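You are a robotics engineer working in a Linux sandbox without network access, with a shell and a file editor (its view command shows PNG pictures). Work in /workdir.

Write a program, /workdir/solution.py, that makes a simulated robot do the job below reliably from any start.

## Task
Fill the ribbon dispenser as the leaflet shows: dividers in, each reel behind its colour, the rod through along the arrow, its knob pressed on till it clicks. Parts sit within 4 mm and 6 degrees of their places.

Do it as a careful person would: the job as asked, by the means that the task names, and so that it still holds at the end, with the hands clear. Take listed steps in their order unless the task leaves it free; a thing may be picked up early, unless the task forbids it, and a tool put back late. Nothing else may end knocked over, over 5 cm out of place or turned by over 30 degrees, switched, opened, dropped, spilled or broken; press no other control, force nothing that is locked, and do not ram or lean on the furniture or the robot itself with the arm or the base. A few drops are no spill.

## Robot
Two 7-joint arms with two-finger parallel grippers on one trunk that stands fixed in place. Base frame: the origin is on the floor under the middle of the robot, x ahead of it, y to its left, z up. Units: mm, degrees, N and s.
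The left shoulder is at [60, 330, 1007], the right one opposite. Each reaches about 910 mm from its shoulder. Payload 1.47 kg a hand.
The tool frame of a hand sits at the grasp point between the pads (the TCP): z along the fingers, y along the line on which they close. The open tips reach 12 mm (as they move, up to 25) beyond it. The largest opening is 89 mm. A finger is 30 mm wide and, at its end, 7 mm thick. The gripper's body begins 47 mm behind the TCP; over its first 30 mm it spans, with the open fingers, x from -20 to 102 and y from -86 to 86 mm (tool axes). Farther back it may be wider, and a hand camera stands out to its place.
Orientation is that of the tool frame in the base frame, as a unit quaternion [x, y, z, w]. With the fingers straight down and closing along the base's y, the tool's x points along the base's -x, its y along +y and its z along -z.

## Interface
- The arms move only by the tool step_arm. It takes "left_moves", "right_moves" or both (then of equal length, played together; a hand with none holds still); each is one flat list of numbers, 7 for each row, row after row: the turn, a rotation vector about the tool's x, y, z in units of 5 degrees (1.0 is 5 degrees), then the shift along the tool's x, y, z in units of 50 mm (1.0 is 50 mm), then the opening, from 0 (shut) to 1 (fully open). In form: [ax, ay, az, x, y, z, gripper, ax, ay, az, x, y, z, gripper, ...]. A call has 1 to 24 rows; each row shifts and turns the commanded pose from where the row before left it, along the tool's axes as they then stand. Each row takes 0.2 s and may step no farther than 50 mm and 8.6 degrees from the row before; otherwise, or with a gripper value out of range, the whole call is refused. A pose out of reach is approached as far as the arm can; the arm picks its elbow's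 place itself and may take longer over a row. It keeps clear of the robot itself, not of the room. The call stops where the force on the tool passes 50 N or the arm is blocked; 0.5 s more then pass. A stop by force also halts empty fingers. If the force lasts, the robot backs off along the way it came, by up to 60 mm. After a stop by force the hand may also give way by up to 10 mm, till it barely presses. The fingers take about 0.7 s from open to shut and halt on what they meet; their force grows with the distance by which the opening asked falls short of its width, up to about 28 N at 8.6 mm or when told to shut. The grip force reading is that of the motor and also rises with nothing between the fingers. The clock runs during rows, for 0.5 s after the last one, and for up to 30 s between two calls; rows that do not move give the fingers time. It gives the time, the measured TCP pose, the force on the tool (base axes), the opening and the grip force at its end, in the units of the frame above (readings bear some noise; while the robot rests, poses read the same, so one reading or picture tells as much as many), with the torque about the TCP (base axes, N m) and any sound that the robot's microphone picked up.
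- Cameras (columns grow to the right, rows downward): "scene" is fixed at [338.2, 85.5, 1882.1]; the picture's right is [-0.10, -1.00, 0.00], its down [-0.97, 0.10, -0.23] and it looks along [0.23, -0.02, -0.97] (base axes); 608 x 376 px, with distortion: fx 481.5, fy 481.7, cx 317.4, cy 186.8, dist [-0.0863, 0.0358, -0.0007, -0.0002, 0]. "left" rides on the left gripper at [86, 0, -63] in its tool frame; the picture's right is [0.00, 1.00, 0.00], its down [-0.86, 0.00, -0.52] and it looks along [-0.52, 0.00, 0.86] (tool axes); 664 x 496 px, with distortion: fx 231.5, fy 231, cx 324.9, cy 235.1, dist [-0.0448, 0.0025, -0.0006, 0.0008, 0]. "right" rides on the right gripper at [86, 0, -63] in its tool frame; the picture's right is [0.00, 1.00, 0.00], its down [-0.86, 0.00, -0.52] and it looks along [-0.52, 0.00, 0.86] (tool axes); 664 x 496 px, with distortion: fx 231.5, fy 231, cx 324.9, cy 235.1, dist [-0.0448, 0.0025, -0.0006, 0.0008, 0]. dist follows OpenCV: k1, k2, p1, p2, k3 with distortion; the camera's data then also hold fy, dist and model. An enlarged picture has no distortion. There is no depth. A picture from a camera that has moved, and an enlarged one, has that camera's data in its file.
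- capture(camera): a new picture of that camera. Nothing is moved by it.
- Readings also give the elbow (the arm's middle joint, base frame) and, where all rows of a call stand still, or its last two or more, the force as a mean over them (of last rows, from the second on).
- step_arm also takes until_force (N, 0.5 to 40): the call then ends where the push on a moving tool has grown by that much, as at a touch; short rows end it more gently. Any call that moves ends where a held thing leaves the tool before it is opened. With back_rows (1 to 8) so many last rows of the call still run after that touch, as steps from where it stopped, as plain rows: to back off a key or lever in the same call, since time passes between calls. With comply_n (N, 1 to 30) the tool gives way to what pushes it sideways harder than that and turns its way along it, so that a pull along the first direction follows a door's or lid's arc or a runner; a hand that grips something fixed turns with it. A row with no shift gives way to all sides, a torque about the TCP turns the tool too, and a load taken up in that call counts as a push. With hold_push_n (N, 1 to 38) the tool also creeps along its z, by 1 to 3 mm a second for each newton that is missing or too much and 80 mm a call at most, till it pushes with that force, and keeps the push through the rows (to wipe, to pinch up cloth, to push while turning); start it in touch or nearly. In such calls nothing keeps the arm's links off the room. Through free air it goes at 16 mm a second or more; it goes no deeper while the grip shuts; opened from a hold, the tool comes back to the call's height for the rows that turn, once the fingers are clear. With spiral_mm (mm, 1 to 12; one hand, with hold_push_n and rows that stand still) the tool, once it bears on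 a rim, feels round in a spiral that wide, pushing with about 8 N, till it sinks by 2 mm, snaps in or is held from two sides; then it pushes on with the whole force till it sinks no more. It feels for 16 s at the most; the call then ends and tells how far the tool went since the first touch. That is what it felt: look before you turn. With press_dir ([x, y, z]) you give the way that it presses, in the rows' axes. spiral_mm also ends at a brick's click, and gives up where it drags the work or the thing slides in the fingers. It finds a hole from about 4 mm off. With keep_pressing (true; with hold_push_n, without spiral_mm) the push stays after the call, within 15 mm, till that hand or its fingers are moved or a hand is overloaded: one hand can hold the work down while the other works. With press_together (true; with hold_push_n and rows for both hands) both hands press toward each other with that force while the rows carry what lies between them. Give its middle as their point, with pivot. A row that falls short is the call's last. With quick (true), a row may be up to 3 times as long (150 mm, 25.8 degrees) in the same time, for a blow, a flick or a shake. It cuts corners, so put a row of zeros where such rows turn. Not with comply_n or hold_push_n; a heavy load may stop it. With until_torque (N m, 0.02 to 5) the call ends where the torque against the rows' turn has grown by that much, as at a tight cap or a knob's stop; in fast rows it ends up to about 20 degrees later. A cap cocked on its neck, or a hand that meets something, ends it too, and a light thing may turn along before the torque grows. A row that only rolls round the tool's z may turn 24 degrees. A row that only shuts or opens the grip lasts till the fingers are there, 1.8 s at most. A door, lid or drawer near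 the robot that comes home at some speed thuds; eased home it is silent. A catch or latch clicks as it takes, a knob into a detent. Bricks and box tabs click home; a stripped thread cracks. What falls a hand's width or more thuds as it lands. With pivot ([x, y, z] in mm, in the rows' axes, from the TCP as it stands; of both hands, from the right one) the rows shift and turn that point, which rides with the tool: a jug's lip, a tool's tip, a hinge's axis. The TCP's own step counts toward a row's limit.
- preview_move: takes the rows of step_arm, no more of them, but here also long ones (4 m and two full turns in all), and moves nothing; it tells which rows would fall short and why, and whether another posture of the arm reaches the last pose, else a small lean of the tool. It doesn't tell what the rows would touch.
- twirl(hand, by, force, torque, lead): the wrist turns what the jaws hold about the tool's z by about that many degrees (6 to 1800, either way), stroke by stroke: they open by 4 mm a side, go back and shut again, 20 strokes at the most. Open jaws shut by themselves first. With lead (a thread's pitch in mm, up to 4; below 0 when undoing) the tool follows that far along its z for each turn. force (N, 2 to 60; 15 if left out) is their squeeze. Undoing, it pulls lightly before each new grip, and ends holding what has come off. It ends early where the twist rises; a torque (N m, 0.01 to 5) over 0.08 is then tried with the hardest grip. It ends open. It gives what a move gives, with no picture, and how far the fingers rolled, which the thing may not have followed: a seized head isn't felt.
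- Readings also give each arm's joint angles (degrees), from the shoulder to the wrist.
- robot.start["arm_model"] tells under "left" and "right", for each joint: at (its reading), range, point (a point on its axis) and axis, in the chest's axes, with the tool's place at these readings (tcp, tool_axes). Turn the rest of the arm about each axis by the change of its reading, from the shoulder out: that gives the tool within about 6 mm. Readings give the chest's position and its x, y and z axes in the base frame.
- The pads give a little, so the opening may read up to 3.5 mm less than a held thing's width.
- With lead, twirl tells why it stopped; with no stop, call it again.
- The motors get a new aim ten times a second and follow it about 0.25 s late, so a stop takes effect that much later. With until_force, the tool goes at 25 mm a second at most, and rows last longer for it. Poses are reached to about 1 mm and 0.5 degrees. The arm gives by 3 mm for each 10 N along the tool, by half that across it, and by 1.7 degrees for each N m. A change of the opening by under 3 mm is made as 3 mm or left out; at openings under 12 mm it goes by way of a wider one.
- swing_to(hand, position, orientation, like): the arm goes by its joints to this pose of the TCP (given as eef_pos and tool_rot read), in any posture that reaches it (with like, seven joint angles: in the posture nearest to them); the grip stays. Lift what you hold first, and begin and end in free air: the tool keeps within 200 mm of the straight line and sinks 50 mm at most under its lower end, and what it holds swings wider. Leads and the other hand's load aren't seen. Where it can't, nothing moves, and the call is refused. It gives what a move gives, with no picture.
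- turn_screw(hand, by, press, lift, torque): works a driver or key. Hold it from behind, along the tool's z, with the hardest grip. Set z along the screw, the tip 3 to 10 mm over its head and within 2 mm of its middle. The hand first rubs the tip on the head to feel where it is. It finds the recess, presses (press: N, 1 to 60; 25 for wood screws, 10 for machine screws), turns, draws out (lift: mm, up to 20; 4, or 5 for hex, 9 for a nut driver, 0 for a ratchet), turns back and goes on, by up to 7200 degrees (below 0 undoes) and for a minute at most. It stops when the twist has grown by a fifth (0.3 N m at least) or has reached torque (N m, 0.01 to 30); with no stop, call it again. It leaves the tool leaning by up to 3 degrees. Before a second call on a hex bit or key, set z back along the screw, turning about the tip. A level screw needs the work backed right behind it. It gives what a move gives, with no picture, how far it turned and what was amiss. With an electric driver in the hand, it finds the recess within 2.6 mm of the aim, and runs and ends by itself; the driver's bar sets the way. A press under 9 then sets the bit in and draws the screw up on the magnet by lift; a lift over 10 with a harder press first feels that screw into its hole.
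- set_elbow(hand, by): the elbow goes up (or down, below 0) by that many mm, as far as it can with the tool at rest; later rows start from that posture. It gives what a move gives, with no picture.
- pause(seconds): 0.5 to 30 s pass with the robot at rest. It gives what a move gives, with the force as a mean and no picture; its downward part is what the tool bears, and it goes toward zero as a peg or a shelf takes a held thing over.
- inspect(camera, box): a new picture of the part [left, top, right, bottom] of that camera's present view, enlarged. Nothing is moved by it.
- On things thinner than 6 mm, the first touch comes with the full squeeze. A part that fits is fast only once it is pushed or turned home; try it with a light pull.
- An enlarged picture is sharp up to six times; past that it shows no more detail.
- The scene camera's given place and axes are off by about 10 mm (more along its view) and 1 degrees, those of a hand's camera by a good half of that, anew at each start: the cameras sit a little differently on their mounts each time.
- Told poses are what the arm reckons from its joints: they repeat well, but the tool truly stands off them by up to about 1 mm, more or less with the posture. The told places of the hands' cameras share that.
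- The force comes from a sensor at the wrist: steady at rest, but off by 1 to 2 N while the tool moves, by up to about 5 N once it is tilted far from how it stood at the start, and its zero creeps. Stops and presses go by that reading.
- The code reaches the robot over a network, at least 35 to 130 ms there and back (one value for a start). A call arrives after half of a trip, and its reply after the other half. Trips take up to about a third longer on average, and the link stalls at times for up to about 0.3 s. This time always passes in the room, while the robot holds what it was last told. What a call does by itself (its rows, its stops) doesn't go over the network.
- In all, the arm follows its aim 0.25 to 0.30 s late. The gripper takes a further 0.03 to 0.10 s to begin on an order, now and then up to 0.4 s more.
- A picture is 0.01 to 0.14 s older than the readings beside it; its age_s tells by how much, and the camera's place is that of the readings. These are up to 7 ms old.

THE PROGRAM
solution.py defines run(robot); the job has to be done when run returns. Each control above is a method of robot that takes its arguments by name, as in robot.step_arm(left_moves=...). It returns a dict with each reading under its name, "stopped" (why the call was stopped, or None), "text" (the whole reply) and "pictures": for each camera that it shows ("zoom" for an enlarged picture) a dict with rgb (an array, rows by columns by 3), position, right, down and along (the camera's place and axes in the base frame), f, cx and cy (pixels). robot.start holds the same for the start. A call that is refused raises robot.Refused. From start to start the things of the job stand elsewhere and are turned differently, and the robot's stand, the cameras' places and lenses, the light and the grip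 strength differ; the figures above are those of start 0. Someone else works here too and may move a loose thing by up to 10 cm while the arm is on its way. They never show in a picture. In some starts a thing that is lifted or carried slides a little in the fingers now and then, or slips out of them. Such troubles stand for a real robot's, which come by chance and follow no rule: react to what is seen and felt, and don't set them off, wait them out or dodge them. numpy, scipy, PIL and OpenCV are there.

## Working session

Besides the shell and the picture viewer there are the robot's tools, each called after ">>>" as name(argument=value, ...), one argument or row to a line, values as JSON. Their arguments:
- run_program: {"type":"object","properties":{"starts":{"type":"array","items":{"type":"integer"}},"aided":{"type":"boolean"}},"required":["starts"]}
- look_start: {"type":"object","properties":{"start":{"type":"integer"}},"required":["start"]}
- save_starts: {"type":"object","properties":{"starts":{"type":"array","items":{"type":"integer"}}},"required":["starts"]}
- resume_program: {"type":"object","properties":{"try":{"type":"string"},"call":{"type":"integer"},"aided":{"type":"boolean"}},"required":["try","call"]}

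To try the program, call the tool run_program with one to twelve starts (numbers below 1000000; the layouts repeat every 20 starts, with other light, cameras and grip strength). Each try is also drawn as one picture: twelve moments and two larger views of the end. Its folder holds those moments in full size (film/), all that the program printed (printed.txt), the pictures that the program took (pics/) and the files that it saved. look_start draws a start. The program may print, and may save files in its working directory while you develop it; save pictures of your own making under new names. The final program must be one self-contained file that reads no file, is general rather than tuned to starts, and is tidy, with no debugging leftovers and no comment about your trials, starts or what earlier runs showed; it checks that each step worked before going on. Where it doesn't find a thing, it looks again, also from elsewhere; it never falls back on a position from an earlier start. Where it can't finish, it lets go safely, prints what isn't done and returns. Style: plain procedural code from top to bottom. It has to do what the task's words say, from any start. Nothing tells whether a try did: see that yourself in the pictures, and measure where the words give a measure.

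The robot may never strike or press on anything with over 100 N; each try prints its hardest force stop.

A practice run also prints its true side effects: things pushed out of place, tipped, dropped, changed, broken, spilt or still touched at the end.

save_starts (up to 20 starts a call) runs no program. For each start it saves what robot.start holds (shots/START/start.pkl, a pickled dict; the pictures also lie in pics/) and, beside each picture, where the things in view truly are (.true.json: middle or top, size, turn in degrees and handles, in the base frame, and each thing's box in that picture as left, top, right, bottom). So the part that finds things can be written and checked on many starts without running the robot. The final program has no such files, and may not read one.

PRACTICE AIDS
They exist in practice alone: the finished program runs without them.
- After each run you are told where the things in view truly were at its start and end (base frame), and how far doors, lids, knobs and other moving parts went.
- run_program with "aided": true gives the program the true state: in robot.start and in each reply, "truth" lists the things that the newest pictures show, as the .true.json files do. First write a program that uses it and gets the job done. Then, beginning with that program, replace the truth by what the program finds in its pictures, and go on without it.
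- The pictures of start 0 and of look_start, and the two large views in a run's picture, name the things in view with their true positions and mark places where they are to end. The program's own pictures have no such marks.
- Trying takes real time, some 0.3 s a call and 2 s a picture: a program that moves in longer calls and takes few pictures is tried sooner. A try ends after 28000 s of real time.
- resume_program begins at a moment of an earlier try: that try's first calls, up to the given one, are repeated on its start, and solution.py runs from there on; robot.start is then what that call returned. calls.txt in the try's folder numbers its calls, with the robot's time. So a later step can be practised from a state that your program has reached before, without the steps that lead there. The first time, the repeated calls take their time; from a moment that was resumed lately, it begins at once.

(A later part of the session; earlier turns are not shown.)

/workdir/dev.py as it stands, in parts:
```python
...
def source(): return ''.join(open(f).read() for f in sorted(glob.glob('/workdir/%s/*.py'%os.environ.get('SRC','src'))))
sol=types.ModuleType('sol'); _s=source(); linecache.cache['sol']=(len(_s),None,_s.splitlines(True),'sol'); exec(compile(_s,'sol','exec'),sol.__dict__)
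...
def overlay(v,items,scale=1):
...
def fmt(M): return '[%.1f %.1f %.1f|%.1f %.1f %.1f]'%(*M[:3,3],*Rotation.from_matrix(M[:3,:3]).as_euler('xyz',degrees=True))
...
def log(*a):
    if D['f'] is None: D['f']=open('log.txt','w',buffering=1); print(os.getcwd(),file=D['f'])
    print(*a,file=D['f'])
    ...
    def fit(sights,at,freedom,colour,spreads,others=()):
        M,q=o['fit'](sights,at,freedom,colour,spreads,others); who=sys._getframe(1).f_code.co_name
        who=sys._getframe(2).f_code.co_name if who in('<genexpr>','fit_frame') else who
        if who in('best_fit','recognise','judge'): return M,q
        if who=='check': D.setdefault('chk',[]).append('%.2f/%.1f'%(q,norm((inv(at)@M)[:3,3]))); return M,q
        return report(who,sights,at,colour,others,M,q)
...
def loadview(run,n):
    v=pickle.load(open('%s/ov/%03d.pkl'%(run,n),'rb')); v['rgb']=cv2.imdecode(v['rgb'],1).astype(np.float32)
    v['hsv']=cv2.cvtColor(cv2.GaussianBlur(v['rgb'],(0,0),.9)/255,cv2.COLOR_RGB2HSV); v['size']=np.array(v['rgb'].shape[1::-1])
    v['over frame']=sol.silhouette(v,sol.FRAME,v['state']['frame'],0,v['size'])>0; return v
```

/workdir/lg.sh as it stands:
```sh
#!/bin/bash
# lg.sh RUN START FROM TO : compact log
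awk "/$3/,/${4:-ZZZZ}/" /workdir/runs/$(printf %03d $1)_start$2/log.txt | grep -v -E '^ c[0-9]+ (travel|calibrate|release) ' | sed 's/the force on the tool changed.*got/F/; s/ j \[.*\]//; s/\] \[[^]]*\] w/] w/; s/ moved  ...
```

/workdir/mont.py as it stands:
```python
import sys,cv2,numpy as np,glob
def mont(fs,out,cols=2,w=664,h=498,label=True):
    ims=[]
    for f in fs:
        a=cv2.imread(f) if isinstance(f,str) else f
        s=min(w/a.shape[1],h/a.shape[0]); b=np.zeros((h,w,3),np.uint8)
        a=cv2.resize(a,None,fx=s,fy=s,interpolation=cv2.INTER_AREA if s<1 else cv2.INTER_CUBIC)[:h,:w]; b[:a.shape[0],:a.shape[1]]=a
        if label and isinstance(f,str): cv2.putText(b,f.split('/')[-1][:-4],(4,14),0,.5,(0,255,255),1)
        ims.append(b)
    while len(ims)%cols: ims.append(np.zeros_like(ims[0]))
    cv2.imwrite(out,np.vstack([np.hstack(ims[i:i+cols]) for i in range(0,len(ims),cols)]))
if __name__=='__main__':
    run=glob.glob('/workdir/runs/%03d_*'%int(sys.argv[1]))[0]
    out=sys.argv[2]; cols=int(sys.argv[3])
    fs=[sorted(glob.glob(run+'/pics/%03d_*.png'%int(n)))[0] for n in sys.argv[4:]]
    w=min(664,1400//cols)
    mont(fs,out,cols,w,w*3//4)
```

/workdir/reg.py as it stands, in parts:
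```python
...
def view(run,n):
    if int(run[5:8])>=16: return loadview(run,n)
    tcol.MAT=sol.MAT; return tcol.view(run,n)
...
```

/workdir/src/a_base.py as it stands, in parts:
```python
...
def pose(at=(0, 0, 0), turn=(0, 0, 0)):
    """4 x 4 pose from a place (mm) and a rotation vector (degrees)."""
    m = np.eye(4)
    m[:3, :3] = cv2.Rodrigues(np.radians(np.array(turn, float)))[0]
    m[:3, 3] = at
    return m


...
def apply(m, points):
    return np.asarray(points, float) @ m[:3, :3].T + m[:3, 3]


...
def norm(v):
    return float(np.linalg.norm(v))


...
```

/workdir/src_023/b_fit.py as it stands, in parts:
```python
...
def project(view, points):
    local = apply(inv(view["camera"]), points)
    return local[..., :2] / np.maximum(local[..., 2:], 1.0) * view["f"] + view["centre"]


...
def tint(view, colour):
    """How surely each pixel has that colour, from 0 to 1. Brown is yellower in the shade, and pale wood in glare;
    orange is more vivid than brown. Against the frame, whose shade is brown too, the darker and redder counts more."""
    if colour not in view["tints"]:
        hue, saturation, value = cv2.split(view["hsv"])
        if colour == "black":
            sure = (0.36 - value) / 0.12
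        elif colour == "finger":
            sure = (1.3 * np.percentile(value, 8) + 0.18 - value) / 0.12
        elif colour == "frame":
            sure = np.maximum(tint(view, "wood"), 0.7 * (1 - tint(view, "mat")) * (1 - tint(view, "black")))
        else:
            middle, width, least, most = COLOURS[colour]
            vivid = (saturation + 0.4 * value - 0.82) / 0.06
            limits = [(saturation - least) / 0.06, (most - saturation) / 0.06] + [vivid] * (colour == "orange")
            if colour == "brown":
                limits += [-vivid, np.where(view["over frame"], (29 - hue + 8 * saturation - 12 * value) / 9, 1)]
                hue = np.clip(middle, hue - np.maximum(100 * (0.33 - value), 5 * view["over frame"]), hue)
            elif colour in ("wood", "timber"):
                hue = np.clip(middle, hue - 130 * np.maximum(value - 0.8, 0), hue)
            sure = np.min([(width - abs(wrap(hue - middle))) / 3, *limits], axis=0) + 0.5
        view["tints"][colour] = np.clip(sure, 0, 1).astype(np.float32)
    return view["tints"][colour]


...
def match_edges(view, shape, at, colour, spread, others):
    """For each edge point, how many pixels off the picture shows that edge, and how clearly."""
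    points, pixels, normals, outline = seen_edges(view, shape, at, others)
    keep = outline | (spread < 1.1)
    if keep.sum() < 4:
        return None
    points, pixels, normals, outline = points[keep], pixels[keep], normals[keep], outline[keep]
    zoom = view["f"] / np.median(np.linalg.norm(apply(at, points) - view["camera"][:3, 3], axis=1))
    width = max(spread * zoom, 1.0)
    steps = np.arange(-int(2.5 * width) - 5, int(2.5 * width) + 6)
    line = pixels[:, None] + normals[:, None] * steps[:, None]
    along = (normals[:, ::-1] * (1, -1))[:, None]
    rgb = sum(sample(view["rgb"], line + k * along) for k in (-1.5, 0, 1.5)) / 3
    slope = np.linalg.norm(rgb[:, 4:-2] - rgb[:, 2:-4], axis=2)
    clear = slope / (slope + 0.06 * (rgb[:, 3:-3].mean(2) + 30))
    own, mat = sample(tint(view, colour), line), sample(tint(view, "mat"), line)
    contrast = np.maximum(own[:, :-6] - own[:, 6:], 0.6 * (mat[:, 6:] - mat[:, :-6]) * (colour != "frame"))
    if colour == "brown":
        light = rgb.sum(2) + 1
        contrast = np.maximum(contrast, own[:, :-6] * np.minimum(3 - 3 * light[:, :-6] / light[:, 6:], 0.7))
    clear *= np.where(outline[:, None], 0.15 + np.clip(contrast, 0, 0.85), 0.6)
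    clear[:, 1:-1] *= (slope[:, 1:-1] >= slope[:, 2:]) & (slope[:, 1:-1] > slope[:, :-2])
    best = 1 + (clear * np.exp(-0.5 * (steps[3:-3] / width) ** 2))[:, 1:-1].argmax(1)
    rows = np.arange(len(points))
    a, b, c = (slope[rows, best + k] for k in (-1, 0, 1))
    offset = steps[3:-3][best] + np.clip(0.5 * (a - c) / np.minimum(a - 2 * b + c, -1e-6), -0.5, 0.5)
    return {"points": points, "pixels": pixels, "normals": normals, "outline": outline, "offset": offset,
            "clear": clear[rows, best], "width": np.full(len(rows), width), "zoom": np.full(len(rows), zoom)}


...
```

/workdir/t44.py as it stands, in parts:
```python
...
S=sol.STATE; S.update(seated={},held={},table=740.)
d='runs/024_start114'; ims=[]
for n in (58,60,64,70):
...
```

>>> run_program(
  starts=[114,115,116,117,118,119,120,121],
  aided=true,
)

```text
start 114: the program ran to its end; ended at 958 s after 572 calls; force stops 0; side effects: none; picture: runs/025_start114/film.png
truly, at the start (base frame, mm): dispenser frame middle [638.0, -15.0, 768.0], turned -175.0 degrees; ribbon divider middle [737.0, 426.0, 768.0], turned -90.0 degrees; ribbon divider middle [737.0, 378.0, 768.0], turned -90.0 degrees; ribbon divider middle [737.0, 330.0, 768.0], turned -90.0 degrees; ribbon divider middle [737.0, 282.0, 768.0], turned -90.0 degrees; ribbon divider middle [737.0, 234.0, 768.0], turned -90.0 degrees; blue satin reel middle [716.0, -243.0, 771.0], turned -175.0 degrees; yellow satin reel middle [612.0, -327.0, 771.0], turned -175.0 degrees; red satin reel middle [600.0, -177.0, 771.0], turned -175.0 degrees; green satin reel middle [709.0, -168.0, 771.0], turned -175.0 degrees; purple satin reel middle [722.0, -318.0, 771.0], turned -175.0 degrees; orange satin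 reel middle [606.0, -252.0, 771.0], turned -175.0 degrees; ribbon rod middle [644.0, 330.0, 763.0], turned 0.0 degrees; rod end knob middle [585.0, 290.0, 762.0], turned -82.0 degrees; white reel tray middle [676.0, -246.0, 746.0], turned -85.0 degrees
truly, at the end (base frame, mm): dispenser frame middle [587.0, 41.0, 768.0], turned -90.0 degrees; ribbon divider middle [587.0, 79.0, 773.0], turned -90.0 degrees; ribbon divider middle [587.0, 3.0, 773.0], turned -90.0 degrees; ribbon divider middle [587.0, 117.0, 773.0], turned -90.0 degrees; ribbon divider middle [587.0, -35.0, 773.0], turned -90.0 degrees; ribbon divider middle [587.0, 41.0, 773.0], turned -90.0 degrees; blue satin reel middle [586.0, 136.0, 776.0], turned 0.0 degrees; yellow satin reel middle [587.0, 98.0, 776.0], turned 0.0 degrees; red satin reel middle [588.0, 60.0, 776.0], turned 0.0 degrees; green satin reel middle [587.0, 21.0, 776.0], turned 0.0 degrees; purple satin reel middle [587.0, -17.0, 776.0], turned 0.0 degrees; orange satin reel middle [588.0, -54.0, 776.0], turned 0.0 degrees; ribbon rod middle [587.0, 43.0, 775.0], turned 0.0 degrees; rod end knob middle [587.0, -90.0, 775.0], turned 0.0 degrees; pink parts tray middle [685.0, 330.0, 752.0], turned -90.0 degrees; white reel tray middle [677.0, -246.0, 746.0], turned -85.0 degrees
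The dispenser is filled.

start 115: the program ran to its end; ended at 985 s after 576 calls; force stops 0; side effects: none; picture: runs/025_start115/film.png
truly, at the start (base frame, mm): dispenser frame middle [582.0, -122.0, 768.0], turned -160.0 degrees; ribbon divider middle [687.0, 276.0, 768.0], turned -90.0 degrees; ribbon divider middle [687.0, 228.0, 768.0], turned -90.0 degrees; ribbon divider middle [687.0, 180.0, 768.0], turned -90.0 degrees; ribbon divider middle [687.0, 132.0, 768.0], turned -90.0 degrees; ribbon divider middle [687.0, 84.0, 768.0], turned -90.0 degrees; blue satin reel middle [671.0, -393.0, 771.0], turned 178.0 degrees; yellow satin reel middle [558.0, -463.0, 771.0], turned 178.0 degrees; red satin reel middle [564.0, -314.0, 771.0], turned 178.0 degrees; green satin reel middle [674.0, -318.0, 771.0], turned 178.0 degrees; purple satin reel middle [668.0, -468.0, 771.0], turned 178.0 degrees; orange satin reel middle [561.0, -388.0, 771.0], turned 178.0 degrees; ribbon rod middle [594.0, 180.0, 763.0], turned 0.0 degrees; rod end knob middle [535.0, 140.0, 762.0], turned -82.0 degrees; pink parts tray middle [635.0, 180.0, 752.0], turned -90.0 degrees
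truly, at the end (base frame, mm): dispenser frame middle [540.0, -105.0, 768.0], turned -90.0 degrees; ribbon divider middle [540.0, -105.0, 773.0], turned -90.0 degrees; ribbon divider middle [540.0, -29.0, 773.0], turned -90.0 degrees; ribbon divider middle [540.0, -67.0, 773.0], turned -90.0 degrees; ribbon divider middle [541.0, -181.0, 773.0], turned -90.0 degrees; ribbon divider middle [540.0, -143.0, 773.0], turned -90.0 degrees; blue satin reel middle [539.0, -10.0, 776.0], turned 0.0 degrees; yellow satin reel middle [539.0, -48.0, 776.0], turned 0.0 degrees; red satin reel middle [540.0, -87.0, 776.0], turned 0.0 degrees; green satin reel middle [540.0, -124.0, 776.0], turned 0.0 degrees; purple satin reel middle [540.0, -162.0, 776.0], turned 0.0 degrees; orange satin reel middle [538.0, -200.0, 776.0], turned 0.0 degrees; ribbon rod middle [539.0, -102.0, 775.0], turned 0.0 degrees; rod end knob middle [540.0, -235.0, 775.0], turned 1.0 degrees; white reel tray middle [632.0, -391.0, 746.0], turned -92.0 degrees; pink parts tray middle [635.0, 180.0, 752.0], turned -90.0 degrees
The dispenser is filled.

start 116: the program ran to its end; ended at 1020 s after 602 calls; force stops 0; side effects: none; picture: runs/025_start116/film.png
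truly, at the start (base frame, mm): dispenser frame middle [691.0, -50.0, 768.0], turned 150.0 degrees; ribbon divider middle [737.0, 326.0, 768.0], turned -90.0 degrees; ribbon divider middle [737.0, 278.0, 768.0], turned -90.0 degrees; ribbon divider middle [737.0, 230.0, 768.0], turned -90.0 degrees; ribbon divider middle [737.0, 182.0, 768.0], turned -90.0 degrees; ribbon divider middle [737.0, 134.0, 768.0], turned -90.0 degrees; blue satin reel middle [706.0, -353.0, 771.0], turned -180.0 degrees; yellow satin reel middle [597.0, -429.0, 771.0], turned -180.0 degrees; red satin reel middle [596.0, -279.0, 771.0], turned -180.0 degrees; green satin reel middle [706.0, -278.0, 771.0], turned -180.0 degrees; purple satin reel middle [707.0, -428.0, 771.0], turned -180.0 degrees; orange satin reel middle [596.0, -354.0, 771.0], turned -180.0 degrees; ribbon rod middle [644.0, 230.0, 763.0], turned 0.0 degrees; rod end knob middle [585.0, 190.0, 762.0], turned -82.0 degrees; white reel tray middle [666.0, -353.0, 746.0], turned -90.0 degrees; pink parts tray middle [685.0, 230.0, 752.0], turned -90.0 degrees
truly, at the end (base frame, mm): dispenser frame middle [588.0, -49.0, 768.0], turned -90.0 degrees; ribbon divider middle [588.0, -49.0, 773.0], turned -90.0 degrees; ribbon divider middle [588.0, -11.0, 773.0], turned -90.0 degrees; ribbon divider middle [588.0, 27.0, 773.0], turned -90.0 degrees; ribbon divider middle [589.0, -125.0, 773.0], turned -90.0 degrees; ribbon divider middle [589.0, -87.0, 773.0], turned -90.0 degrees; blue satin reel middle [590.0, 45.0, 776.0], turned 0.0 degrees; yellow satin reel middle [588.0, 8.0, 776.0], turned 0.0 degrees; red satin reel middle [587.0, -31.0, 776.0], turned 0.0 degrees; green satin reel middle [587.0, -69.0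, 776.0], turned 0.0 degrees; purple satin reel middle [587.0, -107.0, 776.0], turned 0.0 degrees; orange satin reel middle [588.0, -144.0, 776.0], turned 0.0 degrees; ribbon rod middle [588.0, -46.0, 775.0], turned 0.0 degrees; rod end knob middle [588.0, -179.0, 775.0], turned 180.0 degrees; white reel tray middle [666.0, -353.0, 746.0], turned -89.0 degrees; pink parts tray middle [685.0, 230.0, 752.0], turned -90.0 degrees
The dispenser is filled.

start 117: the program ran to its end; ended at 1290 s after 724 calls; force stops 0; side effects: none; picture: runs/025_start117/film.png
truly, at the start (base frame, mm): dispenser frame middle [640.0, -93.0, 768.0], turned 14.0 degrees; ribbon divider middle [687.0, 276.0, 768.0], turned -90.0 degrees; ribbon divider middle [687.0, 228.0, 768.0], turned -90.0 degrees; ribbon divider middle [687.0, 180.0, 768.0], turned -90.0 degrees; ribbon divider middle [687.0, 132.0, 768.0], turned -90.0 degrees; ribbon divider middle [687.0, 84.0, 768.0], turned -90.0 degrees; blue satin reel middle [679.0, -396.0, 771.0], turned 177.0 degrees; yellow satin reel middle [565.0, -466.0, 771.0], turned 177.0 degrees; red satin reel middle [573.0, -316.0, 771.0], turned 177.0 degrees; green satin reel middle [682.0, -321.0, 771.0], turned 177.0 degrees; purple satin reel middle [675.0, -471.0, 771.0], turned 177.0 degrees; orange satin reel middle [569.0, -391.0, 771.0], turned 177.0 degrees; ribbon rod middle [594.0, 180.0, 763.0], turned 0.0 degrees; rod end knob middle [535.0, 140.0, 762.0], turned -82.0 degrees; white reel tray middle [639.0, -394.0, 746.0], turned -93.0 degrees; ribbon dispenser leaflet middle [896.0, -106.0, 873.0], turned -90.0 degrees
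truly, at the end (base frame, mm): dispenser frame middle [539.0, -103.0, 768.0], turned -90.0 degrees; ribbon divider middle [539.0, -64.0, 773.0], turned -90.0 degrees; ribbon divider middle [539.0, -102.0, 773.0], turned -90.0 degrees; ribbon divider middle [539.0, -140.0, 773.0], turned -90.0 degrees; ribbon divider middle [539.0, -178.0, 773.0], turned -90.0 degrees; ribbon divider middle [538.0, -27.0, 773.0], turned -89.0 degrees; blue satin reel middle [539.0, -9.0, 776.0], turned 0.0 degrees; yellow satin reel middle [538.0, -46.0, 776.0], turned 0.0 degrees; red satin reel middle [539.0, -84.0, 776.0], turned 0.0 degrees; green satin reel middle [540.0, -121.0, 776.0], turned 0.0 degrees; purple satin reel middle [539.0, -160.0, 776.0], turned 0.0 degrees; orange satin reel middle [540.0, -198.0, 776.0], turned 0.0 degrees; ribbon rod middle [538.0, -99.0, 775.0], turned 0.0 degrees; rod end knob middle [539.0, -232.0, 775.0], turned 1.0 degrees; white reel tray middle [639.0, -395.0, 746.0], turned -93.0 degrees; pink parts tray middle [635.0, 180.0, 752.0], turned -90.0 degrees
Trouble: the divider 2 slipped out.
Trouble: the divider 4 slipped out.
Trouble: the divider 4 did not get to its place.
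The dispenser is filled.

start 118: the program ran to its end; ended at 899 s after 542 calls; force stops 0; side effects: none; picture: runs/025_start118/film.png
truly, at the start (base frame, mm): dispenser frame middle [464.0, 58.0, 768.0], turned 29.0 degrees; ribbon divider middle [537.0, 476.0, 768.0], turned -90.0 degrees; ribbon divider middle [537.0, 428.0, 768.0], turned -90.0 degrees; ribbon divider middle [537.0, 380.0, 768.0], turned -90.0 degrees; ribbon divider middle [537.0, 332.0, 768.0], turned -90.0 degrees; ribbon divider middle [537.0, 284.0, 768.0], turned -90.0 degrees; blue satin reel middle [523.0, -198.0, 771.0], turned -179.0 degrees; yellow satin reel middle [414.0, -275.0, 771.0], turned -179.0 degrees; red satin reel middle [412.0, -125.0, 771.0], turned -179.0 degrees; green satin reel middle [522.0, -123.0, 771.0], turned -179.0 degrees; purple satin reel middle [524.0, -273.0, 771.0], turned -179.0 degrees; orange satin reel middle [413.0, -200.0, 771.0], turned -179.0 degrees; ribbon rod middle [444.0, 380.0, 763.0], turned 0.0 degrees; rod end knob middle [385.0, 340.0, 762.0], turned -82.0 degrees; white reel tray middle [483.0, -199.0, 746.0], turned -89.0 degrees; pink parts tray middle [485.0, 380.0, 752.0], turned -90.0 degrees
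truly, at the end (base frame, mm): dispenser frame middle [494.0, 96.0, 768.0], turned -90.0 degrees; ribbon divider middle [495.0, 173.0, 773.0], turned -90.0 degrees; ribbon divider middle [494.0, 135.0, 773.0], turned -90.0 degrees; ribbon divider middle [494.0, 59.0, 773.0], turned -90.0 degrees; ribbon divider middle [493.0, 21.0, 773.0], turned -90.0 degrees; ribbon divider middle [493.0, 97.0, 773.0], turned -90.0 degrees; blue satin reel middle [495.0, 191.0, 776.0], turned 0.0 degrees; yellow satin reel middle [494.0, 153.0, 776.0], turned 0.0 degrees; red satin reel middle [494.0, 115.0, 776.0], turned 0.0 degrees; green satin reel middle [495.0, 77.0, 776.0], turned 0.0 degrees; purple satin reel middle [493.0, 39.0, 776.0], turned 0.0 degrees; orange satin reel middle [493.0, 1.0, 776.0], turned 0.0 degrees; ribbon rod middle [494.0, 99.0, 775.0], turned 0.0 degrees; rod end knob middle [493.0, -34.0, 775.0], turned 180.0 degrees; pink parts tray middle [485.0, 380.0, 752.0], turned -90.0 degrees; yellow t-shirt middle [650.0, -479.0, 780.0], its own corners (two of the hem, then the upper outer ends) [[637.0, -510.0, 751.0], [647.0, -452.0, 747.0], [621.0, -394.0, 746.0], [704.0, -530.0, 746.0]], the middle of its top edge [654.0, -437.0, 791.0], 17% lying open
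The dispenser is filled.

start 119: the program ran to its end; ended at 976 s after 587 calls; force stops 0; side effects: none; picture: runs/025_start119/film.png
truly, at the start (base frame, mm): dispenser frame middle [518.0, 16.0, 768.0], turned 34.0 degrees; ribbon divider middle [587.0, 426.0, 768.0], turned -90.0 degrees; ribbon divider middle [587.0, 378.0, 768.0], turned -90.0 degrees; ribbon divider middle [587.0, 330.0, 768.0], turned -90.0 degrees; ribbon divider middle [587.0, 282.0, 768.0], turned -90.0 degrees; ribbon divider middle [587.0, 234.0, 768.0], turned -90.0 degrees; blue satin reel middle [570.0, -260.0, 771.0], turned -180.0 degrees; yellow satin reel middle [460.0, -335.0, 771.0], turned -180.0 degrees; red satin reel middle [460.0, -185.0, 771.0], turned 180.0 degrees; green satin reel middle [570.0, -185.0, 771.0], turned 180.0 degrees; purple satin reel middle [570.0, -335.0, 771.0], turned -180.0 degrees; orange satin reel middle [460.0, -260.0, 771.0], turned 180.0 degrees; ribbon rod middle [494.0, 330.0, 763.0], turned 0.0 degrees; rod end knob middle [435.0, 290.0, 762.0], turned -82.0 degrees; white reel tray middle [530.0, -260.0, 746.0], turned -90.0 degrees; pink parts tray middle [535.0, 330.0, 752.0], turned -90.0 degrees
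truly, at the end (base frame, mm): dispenser frame middle [545.0, 45.0, 768.0], turned -90.0 degrees; ribbon divider middle [545.0, 45.0, 773.0], turned -91.0 degrees; ribbon divider middle [546.0, 122.0, 773.0], turned -90.0 degrees; ribbon divider middle [545.0, 84.0, 773.0], turned -91.0 degrees; ribbon divider middle [544.0, 7.0, 773.0], turned -90.0 degrees; ribbon divider middle [545.0, -31.0, 773.0], turned -90.0 degrees; blue satin reel middle [545.0, 140.0, 776.0], turned 180.0 degrees; yellow satin reel middle [545.0, 102.0, 776.0], turned 180.0 degrees; red satin reel middle [546.0, 64.0, 776.0], turned 180.0 degrees; green satin reel middle [545.0, 26.0, 776.0], turned 179.0 degrees; purple satin reel middle [545.0, -12.0, 776.0], turned 0.0 degrees; orange satin reel middle [544.0, -50.0, 776.0], turned 180.0 degrees; ribbon rod middle [544.0, 48.0, 775.0], turned 0.0 degrees; rod end knob middle [544.0, -84.0, 775.0], turned 179.0 degrees; pink parts tray middle [535.0, 332.0, 752.0], turned -90.0 degrees; white reel tray middle [530.0, -260.0, 746.0], turned -90.0 degrees
Trouble: the divider 1 slipped out.
Trouble: the divider 4 slipped out.
The dispenser is filled.

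start 120: the program ran to its end; ended at 981 s after 603 calls; force stops 1, the hardest at 50 N; side effects: none; picture: runs/025_start120/film.png
truly, at the start (base frame, mm): dispenser frame middle [581.0, -10.0, 768.0], turned 153.0 degrees; ribbon divider middle [687.0, 426.0, 768.0], turned -90.0 degrees; ribbon divider middle [687.0, 378.0, 768.0], turned -90.0 degrees; ribbon divider middle [687.0, 330.0, 768.0], turned -90.0 degrees; ribbon divider middle [687.0, 282.0, 768.0], turned -90.0 degrees; ribbon divider middle [687.0, 234.0, 768.0], turned -90.0 degrees; blue satin reel middle [670.0, -260.0, 771.0], turned -180.0 degrees; yellow satin reel middle [560.0, -335.0, 771.0], turned -180.0 degrees; red satin reel middle [560.0, -185.0, 771.0], turned -180.0 degrees; green satin reel middle [670.0, -185.0, 771.0], turned -180.0 degrees; purple satin reel middle [670.0, -335.0, 771.0], turned -180.0 degrees; orange satin reel middle [560.0, -260.0, 771.0], turned -180.0 degrees; ribbon rod middle [594.0, 330.0, 763.0], turned 0.0 degrees; rod end knob middle [535.0, 290.0, 762.0], turned -82.0 degrees; pink parts tray middle [635.0, 330.0, 752.0], turned -90.0 degrees
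truly, at the end (base frame, mm): dispenser frame middle [546.0, 38.0, 768.0], turned -90.0 degrees; ribbon divider middle [687.0, 426.0, 768.0], turned -90.0 degrees; ribbon divider middle [687.0, 378.0, 768.0], turned -90.0 degrees; ribbon divider middle [660.0, 107.0, 763.0], turned -90.0 degrees; ribbon divider middle [546.0, -37.0, 773.0], turned -90.0 degrees; ribbon divider middle [546.0, 2.0, 773.0], turned -90.0 degrees; blue satin reel middle [670.0, -260.0, 771.0], turned -180.0 degrees; yellow satin reel middle [560.0, -335.0, 771.0], turned -180.0 degrees; red satin reel middle [560.0, -185.0, 771.0], turned -180.0 degrees; green satin reel middle [670.0, -185.0, 771.0], turned -180.0 degrees; purple satin reel middle [670.0, -335.0, 771.0], turned -180.0 degrees; orange satin reel middle [560.0, -260.0, 771.0], turned -180.0 degrees; ribbon rod middle [594.0, 330.0, 763.0], turned 0.0 degrees; rod end knob middle [535.0, 290.0, 762.0], turned -82.0 degrees; pink parts tray middle [635.0, 330.0, 752.0], turned -90.0 degrees; white reel tray middle [630.0, -260.0, 746.0], turned -90.0 degrees
Trouble: the divider 2 does not go into its slot.
Trouble: the divider 2 does not sit in the fingers as it should.
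Trouble: the divider 2 does not go into its slot.
Trouble: the fingers did not shut on the divider 2.
Trouble: the divider 2 does not go into its slot.
Trouble: the divider 2 does not go into its slot.
Trouble: the divider 2 slipped out.
Stopped: the divider 2 does not go into its place. Not done: divider 2, divider 3, divider 4, divider 5, blue reel, yellow reel, red reel, green reel, purple reel, orange reel, rod, knob.

start 121: the program ran to its end; ended at 917 s after 537 calls; force stops 0; side effects: none; picture: runs/025_start121/film.png
truly, at the start (base frame, mm): dispenser frame middle [464.0, 3.0, 768.0], turned -168.0 degrees; ribbon divider middle [537.0, 326.0, 768.0], turned -90.0 degrees; ribbon divider middle [537.0, 278.0, 768.0], turned -90.0 degrees; ribbon divider middle [537.0, 230.0, 768.0], turned -90.0 degrees; ribbon divider middle [537.0, 182.0, 768.0], turned -90.0 degrees; ribbon divider middle [537.0, 134.0, 768.0], turned -90.0 degrees; blue satin reel middle [507.0, -342.0, 771.0], turned 178.0 degrees; yellow satin reel middle [394.0, -413.0, 771.0], turned 178.0 degrees; red satin reel middle [399.0, -263.0, 771.0], turned 178.0 degrees; green satin reel middle [509.0, -267.0, 771.0], turned 178.0 degrees; purple satin reel middle [504.0, -417.0, 771.0], turned 178.0 degrees; orange satin reel middle [397.0, -338.0, 771.0], turned 178.0 degrees; ribbon rod middle [444.0, 230.0, 763.0], turned 0.0 degrees; rod end knob middle [385.0, 190.0, 762.0], turned -82.0 degrees; pink parts tray middle [485.0, 230.0, 752.0], turned -90.0 degrees; white reel tray middle [467.0, -341.0, 746.0], turned -92.0 degrees
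truly, at the end (base frame, mm): dispenser frame middle [493.0, -51.0, 768.0], turned -90.0 degrees; ribbon divider middle [493.0, -14.0, 773.0], turned -90.0 degrees; ribbon divider middle [493.0, 25.0, 773.0], turned -90.0 degrees; ribbon divider middle [493.0, -52.0, 773.0], turned -90.0 degrees; ribbon divider middle [493.0, -127.0, 773.0], turned -90.0 degrees; ribbon divider middle [493.0, -90.0, 773.0], turned -90.0 degrees; blue satin reel middle [495.0, 43.0, 776.0], turned 180.0 degrees; yellow satin reel middle [493.0, 5.0, 776.0], turned 180.0 degrees; red satin reel middle [494.0, -33.0, 776.0], turned -180.0 degrees; green satin reel middle [494.0, -71.0, 776.0], turned 180.0 degrees; purple satin reel middle [493.0, -109.0, 776.0], turned 0.0 degrees; orange satin reel middle [494.0, -147.0, 776.0], turned 0.0 degrees; ribbon rod middle [492.0, -48.0, 775.0], turned 0.0 degrees; rod end knob middle [492.0, -181.0, 775.0], turned 180.0 degrees; white reel tray middle [468.0, -341.0, 746.0], turned -92.0 degrees; pink parts tray middle [485.0, 229.0, 752.0], turned -90.0 degrees
The dispenser is filled.
```

```bash
cd /workdir; W=165 ./lg.sh 25 120 '>> insert_divider divider 2' | grep -v -E 'judge|witness FRAME|locate_frame|^ c[0-9]+ find|>> let_go|>> find|free_spot' | head -95
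```

```text
>> insert_divider divider 2
 fit25 recognise DIVIDER pics [130] q1.02 [686.1 235.4 772.0|0.0 -0.1 89.9] vs [-0.9 1.4 1. ] yaw -90.0 tilt 0
 fit26 recognise DIVIDER pics [130, 132] q1.04 [686.7 234.5 770.0|-0.1 0.0 90.1] vs [-0.3 0.5 -1. ] yaw -90.0 tilt 0
<< find [686.7 234.5 770.0|-0.1 0.0 90.1]
>> take left divider 2
 fit27 review DIVIDER pics [135] q0.70 [686.9 234.4 770.9|0.1 -0.0 -90.0] vs [-0.1 0.4 -0.1] yaw -90.0 tilt 0
 c136 take l: [680.9 233.9 827.3] h0 err [ 0.16 -0.5 -0.43] w 27.5 F [-0.7, -0.3, 0.3] 
 c137 take l: [681. 234. 788.1] h0 err [ 0.26 -0.38 0.37] w 27.5 F [-0.5, 0.4, 0.3] 
 c138 take l: [681. 234. 788.2] h0 w 4.1 F [-0.4, 0.3, 0.3] 
 c139 carry l: [680.9 233.6 873.1] h0 err [-0.03 -0.49 -0.03] w 4.1 F [-0.5, -0.2, -0.3] 
 c140 carry l: [534.1 -8.9 871.7] h0 err [ 0.37 0.93 -1.46] w 4.1 F [-0.4, 0.0, 0.0] 
 TRUE 141 ribbon divider [540.0, -9.0, 852.0] -90.0 0 was [540. -50. 853.]
 c142 carry l: [533.1 -9.5 873.2] h0 err [-0.32 -0.11 0. ] w 4.1 F [-0.2, 0.2, -0.1] 
 c145 insert_divider l: [533.7 -8.8 820.2] h0 err [ 0.23 0.58 -0.47] w 4.1 F [-0.1, 0.2, 0.0] 
 TRUE 146 ribbon divider [540.0, -9.0, 800.0] -90.0 0 was [539. -48. 801.]
 fit30 insert_divider FRAME pics [146, 147] q0.88 [539.1 28.5 775.4|-0.2 -0.0 -90.0] vs [ 0.1 0.5 -0.6] yaw -90.0 tilt 0
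 fit33 regard DIVIDER pics [149] q1.00 [539.6 -9.0 802.5|0.2 -0.1 -89.9] vs [-0.4 -0.1 -0.5] yaw -90.0 tilt 0
 c150 insert_divider l: [533.5 -9.6 812.9] h0 err [ 0.16 -0.37 -0.25] w 4.1 F [-0.4, 0.1, 0.4] 
 ! call 151 stopped in row 9 (left hand): F []
 c151 insert_divider l: [533.5 -9.3 793.6] h0 err [ 0.22 -0.07 1.45] w 4.1 F [-0.7, 0.2, 0.9] STOP
>> check left
 TRUE 160 ribbon divider [539.0, -10.0, 773.0] -90.0 0 was [540. -9. 800.]
<< check 1 0.83/0.6 0.40/0.2
>> insert_divider divider 2
 fit35 recognise DIVIDER pics [164] q0.55 [547.9 -23.3 777.3|25.0 40.1 106.7] vs [ 8.2 -15.3 2.2] yaw -90.0 tilt 0
 fit36 recognise DIVIDER pics [164, 166] q0.41 [549.0 -22.3 780.6|25.0 39.6 106.8] vs [ 9.3 -14.4 5.5] yaw -90.0 tilt 0
 fit37 recognise DIVIDER pics [170] q0.62 [549.2 -34.5 816.2|-18.6 -69.6 18.5] vs [13. 12.4 42.2] yaw -90.0 tilt 0
 fit38 recognise DIVIDER pics [170, 172] q0.56 [544.6 -70.6 791.9|82.6 -18.4 -91.1] vs [ 8.6 -23.7 18.5] yaw -90.0 tilt 0
 fit39 recognise DIVIDER pics [176] q0.74 [517.7 106.0 776.4|-8.7 19.9 0.8] vs [-22.3 115.5 0.6] yaw -90.0 tilt 0
 fit40 recognise DIVIDER pics [176, 178] q0.55 [516.5 109.7 774.4|125.2 -20.2 180.0] vs [-21.9 117.3 3.1] yaw -90.0 tilt 0
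 fit41 recognise DIVIDER pics [182] q0.36 [537.5 293.8 763.9|-118.8 -37.0 -175.6] vs [-148.9 -33.5 -3. ] yaw -90.0 tilt 0
 fit42 recognise DIVIDER pics [188] q0.63 [548.8 -54.7 813.9|19.7 -76.6 -19.7] vs [12.7 -7.7 40.3] yaw -90.0 tilt 0
 fit43 recognise DIVIDER pics [188, 190] q0.52 [540.9 -33.5 775.8|119.4 65.0 24.8] vs [ 2. 16.4 3.5] yaw -90.0 tilt 0
 fit44 recognise DIVIDER pics [194] q0.62 [535.8 -59.0 767.2|-142.0 -70.3 56.0] vs [ -2.9 -14.9 -5. ] yaw -90.0 tilt 0
 fit45 recognise DIVIDER pics [194, 196] q0.55 [536.8 -63.0 769.9|7.4 44.1 92.9] vs [ -2.5 -18.1 -5.3] yaw -90.0 tilt 0
 fit46 recognise DIVIDER pics [200] q0.60 [683.9 215.9 760.4|-79.4 46.6 -88.9] vs [ -6.1 -113.8 -8. ] yaw -90.0 tilt 0
 fit47 recognise DIVIDER pics [200, 202] q0.33 [690.7 211.5 765.0|-85.3 46.5 -89.5] vs [ 0.7 -118.3 -3.2] yaw -90.0 tilt 0
 fit48 recognise DIVIDER pics [206] q0.49 [548.3 -243.1 768.6|-2.4 10.7 2.4] vs [ 8.8 -196.2 -7.4] yaw -90.0 tilt 0
 TRUE 208 yellow t-shirt [800.0, -529.0, 780.0] None None new
 fit49 recognise DIVIDER pics [206, 208] q0.38 [547.6 -241.7 771.8|27.0 13.6 0.2] vs [ 7.9 -193.3 -3.8] yaw -90.0 tilt 0
 fit50 recognise DIVIDER pics [217] q1.10 [686.7 330.5 770.6|-0.1 -0.0 90.0] vs [-0.3 0.5 -0.4] yaw -90.0 tilt 0
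 fit51 recognise DIVIDER pics [217, 219] q1.09 [686.7 330.6 770.4|-0.0 0.1 90.1] vs [-0.3 0.5 -0.6] yaw -90.0 tilt 0
<< find [686.7 330.6 770.4|-0.0 0.1 90.1]
>> take left divider 2
 fit52 review DIVIDER pics [222] q0.70 [687.0 330.3 770.8|0.0 -0.1 -90.0] vs [ 0. 0.3 -0.2] yaw -90.0 tilt 0
 c223 take l: [680.5 330.6 827.5] h-0 err [-0.38 0.12 -0.08] w 27.5 F [-0.4, -0.2, -0.1] 
 c224 take l: [680.7 330.3 788. ] h-0 err [-0.18 -0.07 0.42] w 27.5 F [-0.5, 0.3, 0.2] 
 c225 take l: [680.9 330.5 788.9] h-0 w 4.1 F [-0.5, 0.0, 2.5] 
 c226 carry l: [681.1 329.9 874. ] h-0 err [ 0.25 -0.52 0. ] w 4.1 F [-0.3, 0.4, 0.3] 
 c228 carry l: [533.4 -11. 874.4] h0 err [ 0.59 -1.22 0.32] w 4.1 F [-0.2, 0.2, -0.5] 
 c230 carry l: [533.4 -10.9 874.5] h0 err [ 0.13 -1.09 0.42] w 4.1 F [-0.2, 0.3, -0.6] 
 ! call 233 stopped in row 5 (left hand): F []
 c233 insert_divider l: [533.9 -10.1 839.9] h0 err [ 0.55 -0.27 18.23] w 4.1 F [-0.5, -0.1, 1.0] STOP
 TRUE 234 ribbon divider [539.0, -10.0, 819.0] -90.0 0 was [540. -9. 800.]
 fit55 insert_divider FRAME pics [234, 235] q0.98 [539.2 28.7 775.6|-0.2 0.0 -90.1] vs [ 0.1 0.7 -0.4] yaw -90.0 tilt 0
 fit58 regard DIVIDER pics [237] q0.82 [539.0 -10.3 821.5|0.2 0.2 -90.0] vs [ 0.1 -0.3 -0.5] yaw -90.0 tilt 0
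 ! call 238 stopped in row 7 (left hand): the force on the tool passed its limit at 50 N (the readings are from after the stop); the commanded pose is now the measur
 c238 insert_divider l: [534.4 -11.9 823.1] h-0 err [ 0.3 -2.87 9.09] w 4.1 F [0.7, 0.1, 1.4] STOP
 ! call 239 stopped in row 2 (left hand): F []
 c239 insert_divider l: [534.3 -12.3 823.1] h-0 err [ 0.26 -3.27 30.09] w 4.1 F [0.1, 0.2, 1.1] STOP
 c240 insert_divider l: [534.7 -12.7 822.9] h-0 err [ 0.6 -2.97 8.89] w 4.1 F [-4.5, 0.9, 12.9] STOP
 ! call 241 stopped in row 2 (left hand): F []
 c241 insert_divider l: [534.6 -12.6 823.2] h-0 err [ 0.56 -2.87 30.19] w 4.1 F [0.4, 0.0, 0.9] STOP
 c242 insert_divider l: [534.7 -10.7 822.9] h-0 err [ 0.6 -2.37 8.89] w 4.1 F [-2.6, -2.4, 12.2] STOP
 ! call 243 stopped in row 2 (left hand): F []
 c243 insert_divider l: [534.7 -10.5 823.2] h0 err [ 0.66 -2.17 30.19] w 4.1 F [-0.1, -0.3, 1.2] STOP
 c244 insert_divider l: [534.8 -10.3 823.1] h-0 err [ 0.68 -1.26 1.09] w 4.1 F [-0.2, -0.9, 3.3] 
 TRUE 245 ribbon divider [539.0, -11.0, 808.0] -90.0 1 was [540. -9. 800.]
 fit60 insert_divider FRAME pics [245, 246] q0.89 [539.8 29.4 775.4|-0.2 0.0 -90.1] vs [-0.3 0.4 -0.6] yaw -90.0 tilt 0
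 fit63 regard DIVIDER pics [248] q0.62 [539.4 -10.7 810.6|-1.2 -0.0 -90.0] vs [ 0.3 0.3 -0.4] yaw -90.0 tilt 1
 c249 insert_divider l: [534.8 -12.7 822.9] h-0 err [-0.23 -4.56 15.03] w 4.1 F [-7.8, 0.5, 23.8] STOP
 ! call 250 stopped in row 2 (left hand): F []
 c250 insert_divider l: [535.1 -10.4 823.2] h-0 err [ 0.15 -2.26 36.33] w 4.1 F [0.0, 0.2, 1.5] STOP
 c251 insert_divider l: [535. -12.7 823. ] h-0 err [-0.03 -3.36 15.13] w 4.1 F [-6.1, 1.0, 21.6] STOP
 ! call 252 stopped in row 3 (left hand): F []
 c252 insert_divider l: [535.3 -13.9 823.4] h-0 err [ 0.35 -4.56 36.53] w 4.1 F [-0.1, 0.0, 2.2] STOP
 c253 insert_divider l: [535.2 -12.7 822.9] h-0 err [ 0.17 -5.76 15.03] w 4.1 F [-6.9, 0.0, 23.3] STOP
 ! call 254 stopped in row 3 (left hand): F []
 c254 insert_divider l: [535.3 -13.7 823.8] h-0 err [ 0.35 -6.76 36.93] w 4.1 F [-0.3, 0.5, 2.7] STOP
PRINT Trouble: the divider 2 does not go into its slot.
>> put_down left
 c259 carry l: [655.9 92.1 867.5] h-0 err [ 0.71 -0.36 -0.8 ] w 4.1 F [-0.2, 0.1, -0.4] 
 c260 put_down l: [655.4 91.8 796.8] h-0 err [ 0.21 -0.66 -1.5 ] w 4.1 F [-0.4, -0.1, -0.1] 
 ! call 261 stopped in row 9 (left hand): F []
 c261 put_down l: [655.8 91.5 777.9] h-0 err [ 0.61 -0.96 2.6 ] w 4.1 F [-0.1, -0.2, 0.2] STOP
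>> check left
 TRUE 270 ribbon divider [661.0, 91.0, 763.0] -90.0 0 was [687. 234. 768.]
<< check 1 0.75/0.4 0.31/0.3
>> insert_divider divider 2
 fit65 recognise DIVIDER pics [274] q0.64 [536.5 -39.7 763.1|-169.9 54.6 95.3] vs [-3.2 9.7 -8.2] yaw -90.0 tilt 0
 fit66 recognise DIVIDER pics [274, 276] q0.43 [537.0 -46.1 757.2|-0.2 -76.1 -89.7] vs [ -3. -2. -16.5] yaw -90.0 tilt 0
 fit67 recognise DIVIDER pics [280] q0.33 [578.6 119.8 782.3|-0.0 0.1 0.7] vs [-82.4 28.8 16.3] yaw -90.0 tilt 0
 fit68 recognise DIVIDER pics [281] q0.00 [535.3 -82.4 764.7|-169.5 52.6 87.8] vs [ -4.1 -33.1 -6.5] yaw -90.0 tilt 0
 fit69 recognise DIVIDER pics [282] q1.10 [660.6 92.1 767.2|-0.0 -0.1 89.5] vs [-0.4 1.1 1.2] yaw -90.0 tilt 0
 fit70 recognise DIVIDER pics [282, 284] q1.10 [660.9 91.8 765.8|-0.2 -0.0 89.6] vs [-0.1 0.8 -0.2] yaw -90.0 tilt 0
```

```bash
cd /workdir; cat > t45.py <<'E'
from dev import *
import dev,sys
S=sol.STATE; S.update(seated={},held={},table=740.)
d=sys.argv[1]; n=int(sys.argv[2]); v=loadview(d,n); F=v['state']['frame']
F,q=sol.fit([(v,FRAME)],F,(4,4,1,.15,.15,3),'frame',COARSE); print(fmt(F),q)
items=[(FRAME,F)]
sl=[float(a) for a in sys.argv[3:]]
for x in sl:
    oth=[(FRAME,F)]+[(DIVIDER,F@pose((u,0,0))) for u in sl if u!=x]
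    M,q=sol.fit([(v,DIVIDER)],F@pose((x,0,0)),KINDS['divider']['play'],'brown',COARSE[1:],oth); print(x,q); items.append((DIVIDER,M,oth))
p=project(v,apply(F,(np.mean(sl),0,0))).astype(int); s=3
crop=lambda a:a[max(p[1]*s-330,0):p[1]*s+330,max(p[0]*s-330,0):p[0]*s+330]
t=cv2.resize(cv2.cvtColor(np.uint8(tint(v,'brown')*255),cv2.COLOR_GRAY2BGR),None,fx=s,fy=s)
cv2.imwrite('my/t45.png',np.hstack([crop(overlay(v,[],s)),crop(overlay(v,items[1:],s)),crop(t)]))
E
python t45.py runs/025_start120 160 76 38; grep -h '<< check' runs/02[345]_*/log.txt | awk '{k=$3+3; if(k<=NF) print $k}' | cut -d/ -f1 | awk '{printf "%.2f\n",int($1*20)/20}' | sort -n | uniq -c
```

```text
[538.9 28.2 775.7|-0.2 0.0 -90.1] 1.0
76.0 0.8294573643410853
38.0 0.40229885057471265
      4 0.00
      1 0.05
      1 0.10
      1 0.15
      2 0.45
      1 0.50
      4 0.55
     16 0.60
     23 0.65
     48 0.70
     47 0.75
     41 0.80
     45 0.85
     71 0.90
     45 0.95
```

View /workdir/my/t45.png

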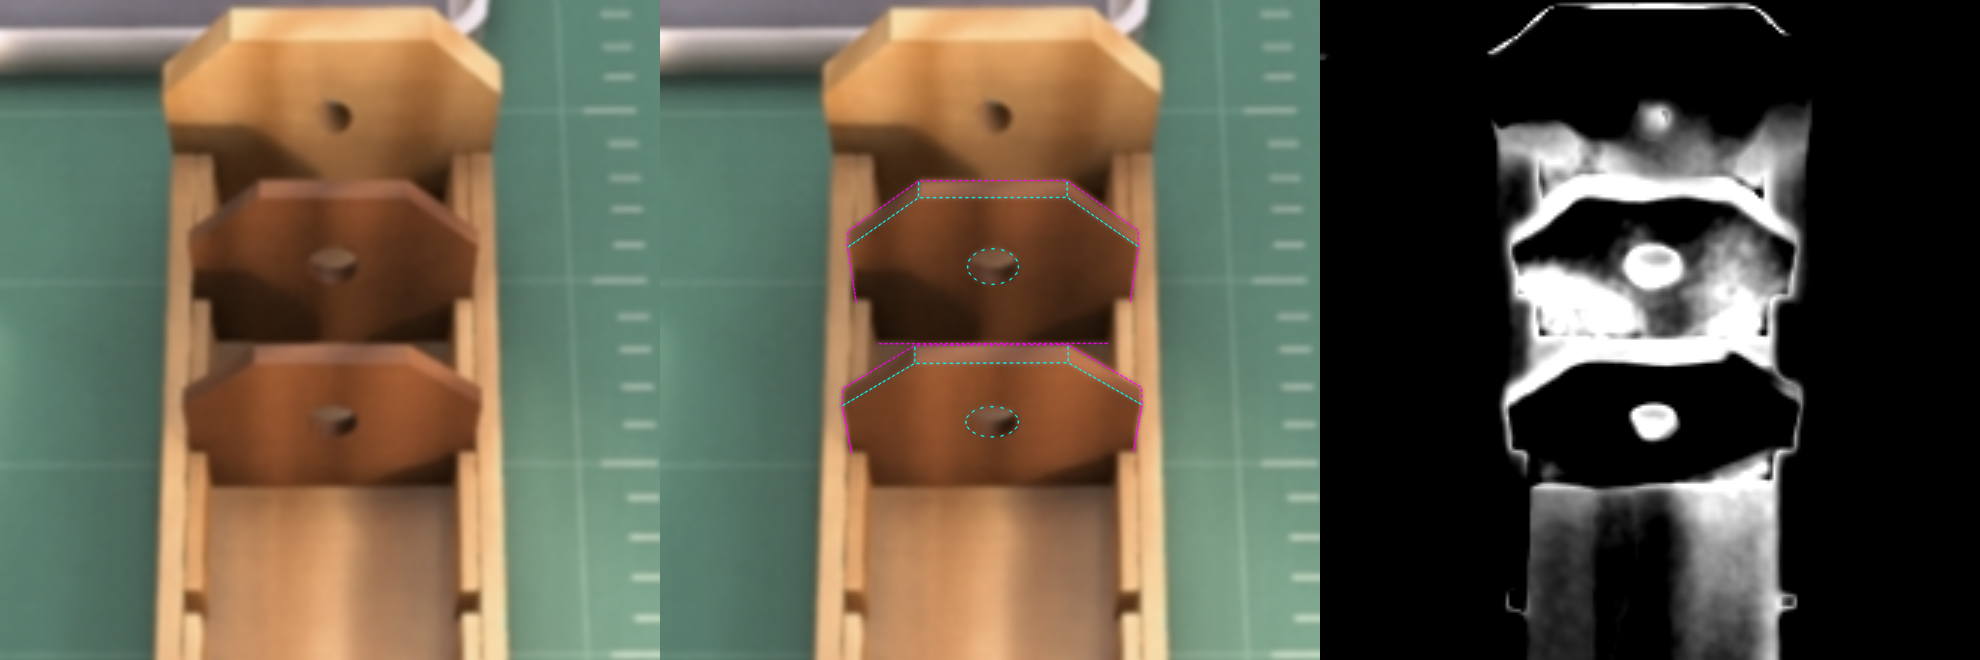

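```bash
cd /workdir; cat reg.py | head -40; cat > t46.py <<'E'
# check scores for filled and empty divider slots in all check views
from dev import *
import dev,glob,re,sys
S=sol.STATE; S.update(seated={},held={},table=740.)
tint0=sol.tint
def tint1(view,colour):
    if colour=='any': return np.zeros(view['rgb'].shape[:2],np.float32)
    return tint0(view,colour)
src=dev.source()
def variant(*subs):
    import types; m=types.ModuleType('v'); s=src
    for a,b in subs: assert a in s,a; s=s.replace(a,b)
    exec(s,m.__dict__); return m
V={'old':variant(),'wide':variant(('limits += [-vivid,','limits += [3-vivid,')),
   'any':variant(('    clear *= np.where(outline[:, None], 0.15 + np.clip(contrast, 0, 0.85), 0.6)','    clear *= 0.6'))}
R=[]
for d in sorted(glob.glob('runs/02[345]_*')):
    if d.endswith(('023_start110','024_start114')): continue
    L=open(d+'/log.txt').read()
    ns=[int(m) for m in re.findall(r'>> check left\n(?:(?!<< check).*\n)*? fit\d+ locate_frame\S* FRAME pics \[(\d+)\]',L)] or [int(m) for m in re.findall(r'>> check left\n(?:(?!<< check).*\n)*? fit\d+ sight_frame FRAME pics \[(\d+)\]',L)]
    for n in ns[:5]:
        v=loadview(d,n); F=v['state']['frame']
        F,q=sol.fit([(v,FRAME)],F,(4,4,1,.15,.15,3),'frame',COARSE[2:])
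        T=[apply(inv(F),t['centre']) for t in v['truth'] if 'divider' in t['name']]
        full=[x for x in SLOTS if any(norm(t-(x,0,-3))<3.5 for t in T)]
        for x in [min(full)]*bool(full)+[u for u in SLOTS if u not in full][-2:] if full else SLOTS[-1:]:
            oth=[(FRAME,F)]+[(DIVIDER,F@pose((u,0,0))) for u in full if u!=x]; row=[]
            for k,m in V.items():
                v['tints']={}; M,q=m.fit([(v,DIVIDER)],F@pose((x,0,0)),KINDS['divider']['play'],'brown',COARSE[1:],oth); row.append(q)
            R.append((d[5:],n,x,x in full,*row))
pickle.dump(R,open('my/t46.pkl','wb'))
for f in(True,False):
    A=np.array([r[4:] for r in R if r[3]==f]); print(f,len(A)); print(np.percentile(A,[0,2,10,50,90,98,100],axis=0).T)
for r in sorted([r for r in R if r[3]],key=lambda r:r[4])[:8]: print(r[:3],np.round(r[4:],2))
for r in sorted([r for r in R if not r[3]],key=lambda r:-r[6])[:5]: print(r[:3],np.round(r[4:],2))
E
python t46.py
```

```text
"""regression helpers on saved views"""
import dev,glob,re,sys,tcol
from dev import *
from multiprocessing import Pool
from tcol import tpose
cv2.setNumThreads(1)
def view(run,n):
    if int(run[5:8])>=16: return loadview(run,n)
    tcol.MAT=sol.MAT; return tcol.view(run,n)
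def setstate(v):
    S=sol.STATE; S.update({k:x for k,x in v['state'].items() if x is not None}); S['held']={}
    S['seated']={n:{**sol.KINDS[k],'name':n,'kind':k,'seat':s} for n,k,s in v['seated']}
def finds(run):
    L=open(run+'/log.txt').read()
    for name,body in re.findall(r'>> find ([a-z 0-9]+)\n(.*?)(?=\n>>|\n<< find)',L,re.S):
        m=re.search(r'recognise \w+ pics \[(\d+)\]',body)
        if m: yield name,int(m.group(1))
def part_of(name,y):
    kind=next(k for k in sol.KINDS if k in name)
    p=sol.new_part(name,kind,0,y,**({'colour':name.split()[0]} if kind=='reel' else {})); return p
def error(v,part,at):
    key=part.get('colour') if part['kind']=='reel' else part['kind']
    T=[M for s,M,k in filter(None,map(tpose,v['truth'])) if k==key]
    if not T: return None
    M=min(T,key=lambda M:norm((M-at)[:3,3])); d=M[:3,0]@at[:3,0]
    return norm((M-at)[:3,3]),np.degrees(np.arccos(np.clip(d if key=='rod' else abs(d),-1,1)))
True 129
[[0.3  0.45 0.76 0.92 0.95 0.97 0.98]
 [0.64 0.66 0.77 0.92 0.95 0.97 0.98]
 [0.7  0.78 0.87 0.93 0.96 0.97 0.98]]
False 192
[[0.02 0.04 0.07 0.14 0.21 0.24 0.25]
 [0.02 0.05 0.08 0.15 0.21 0.24 0.25]
 [0.03 0.23 0.25 0.3  0.49 0.59 0.77]]
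('025_start120', 270, 38) [0.3  0.66 0.91]
('025_start120', 160, 38) [0.4  0.67 0.92]
('025_start120', 328, 38) [0.45 0.65 0.9 ]
('025_start120', 397, 38) [0.46 0.72 0.78]
('025_start114', 159, 38) [0.47 0.75 0.93]
('025_start120', 126, 76) [0.6  0.79 0.97]
('025_start114', 262, -76) [0.62 0.74 0.85]
('025_start121', 146, 38) [0.65 0.65 0.7 ]
('023_start106', 114, 38) [0.12 0.12 0.77]
('025_start116', 137, 38) [0.08 0.08 0.74]
('023_start101', 134, 0) [0.07 0.09 0.68]
('023_start105', 106, 38) [0.08 0.08 0.66]
('024_start112', 148, 0) [0.09 0.09 0.57]
```

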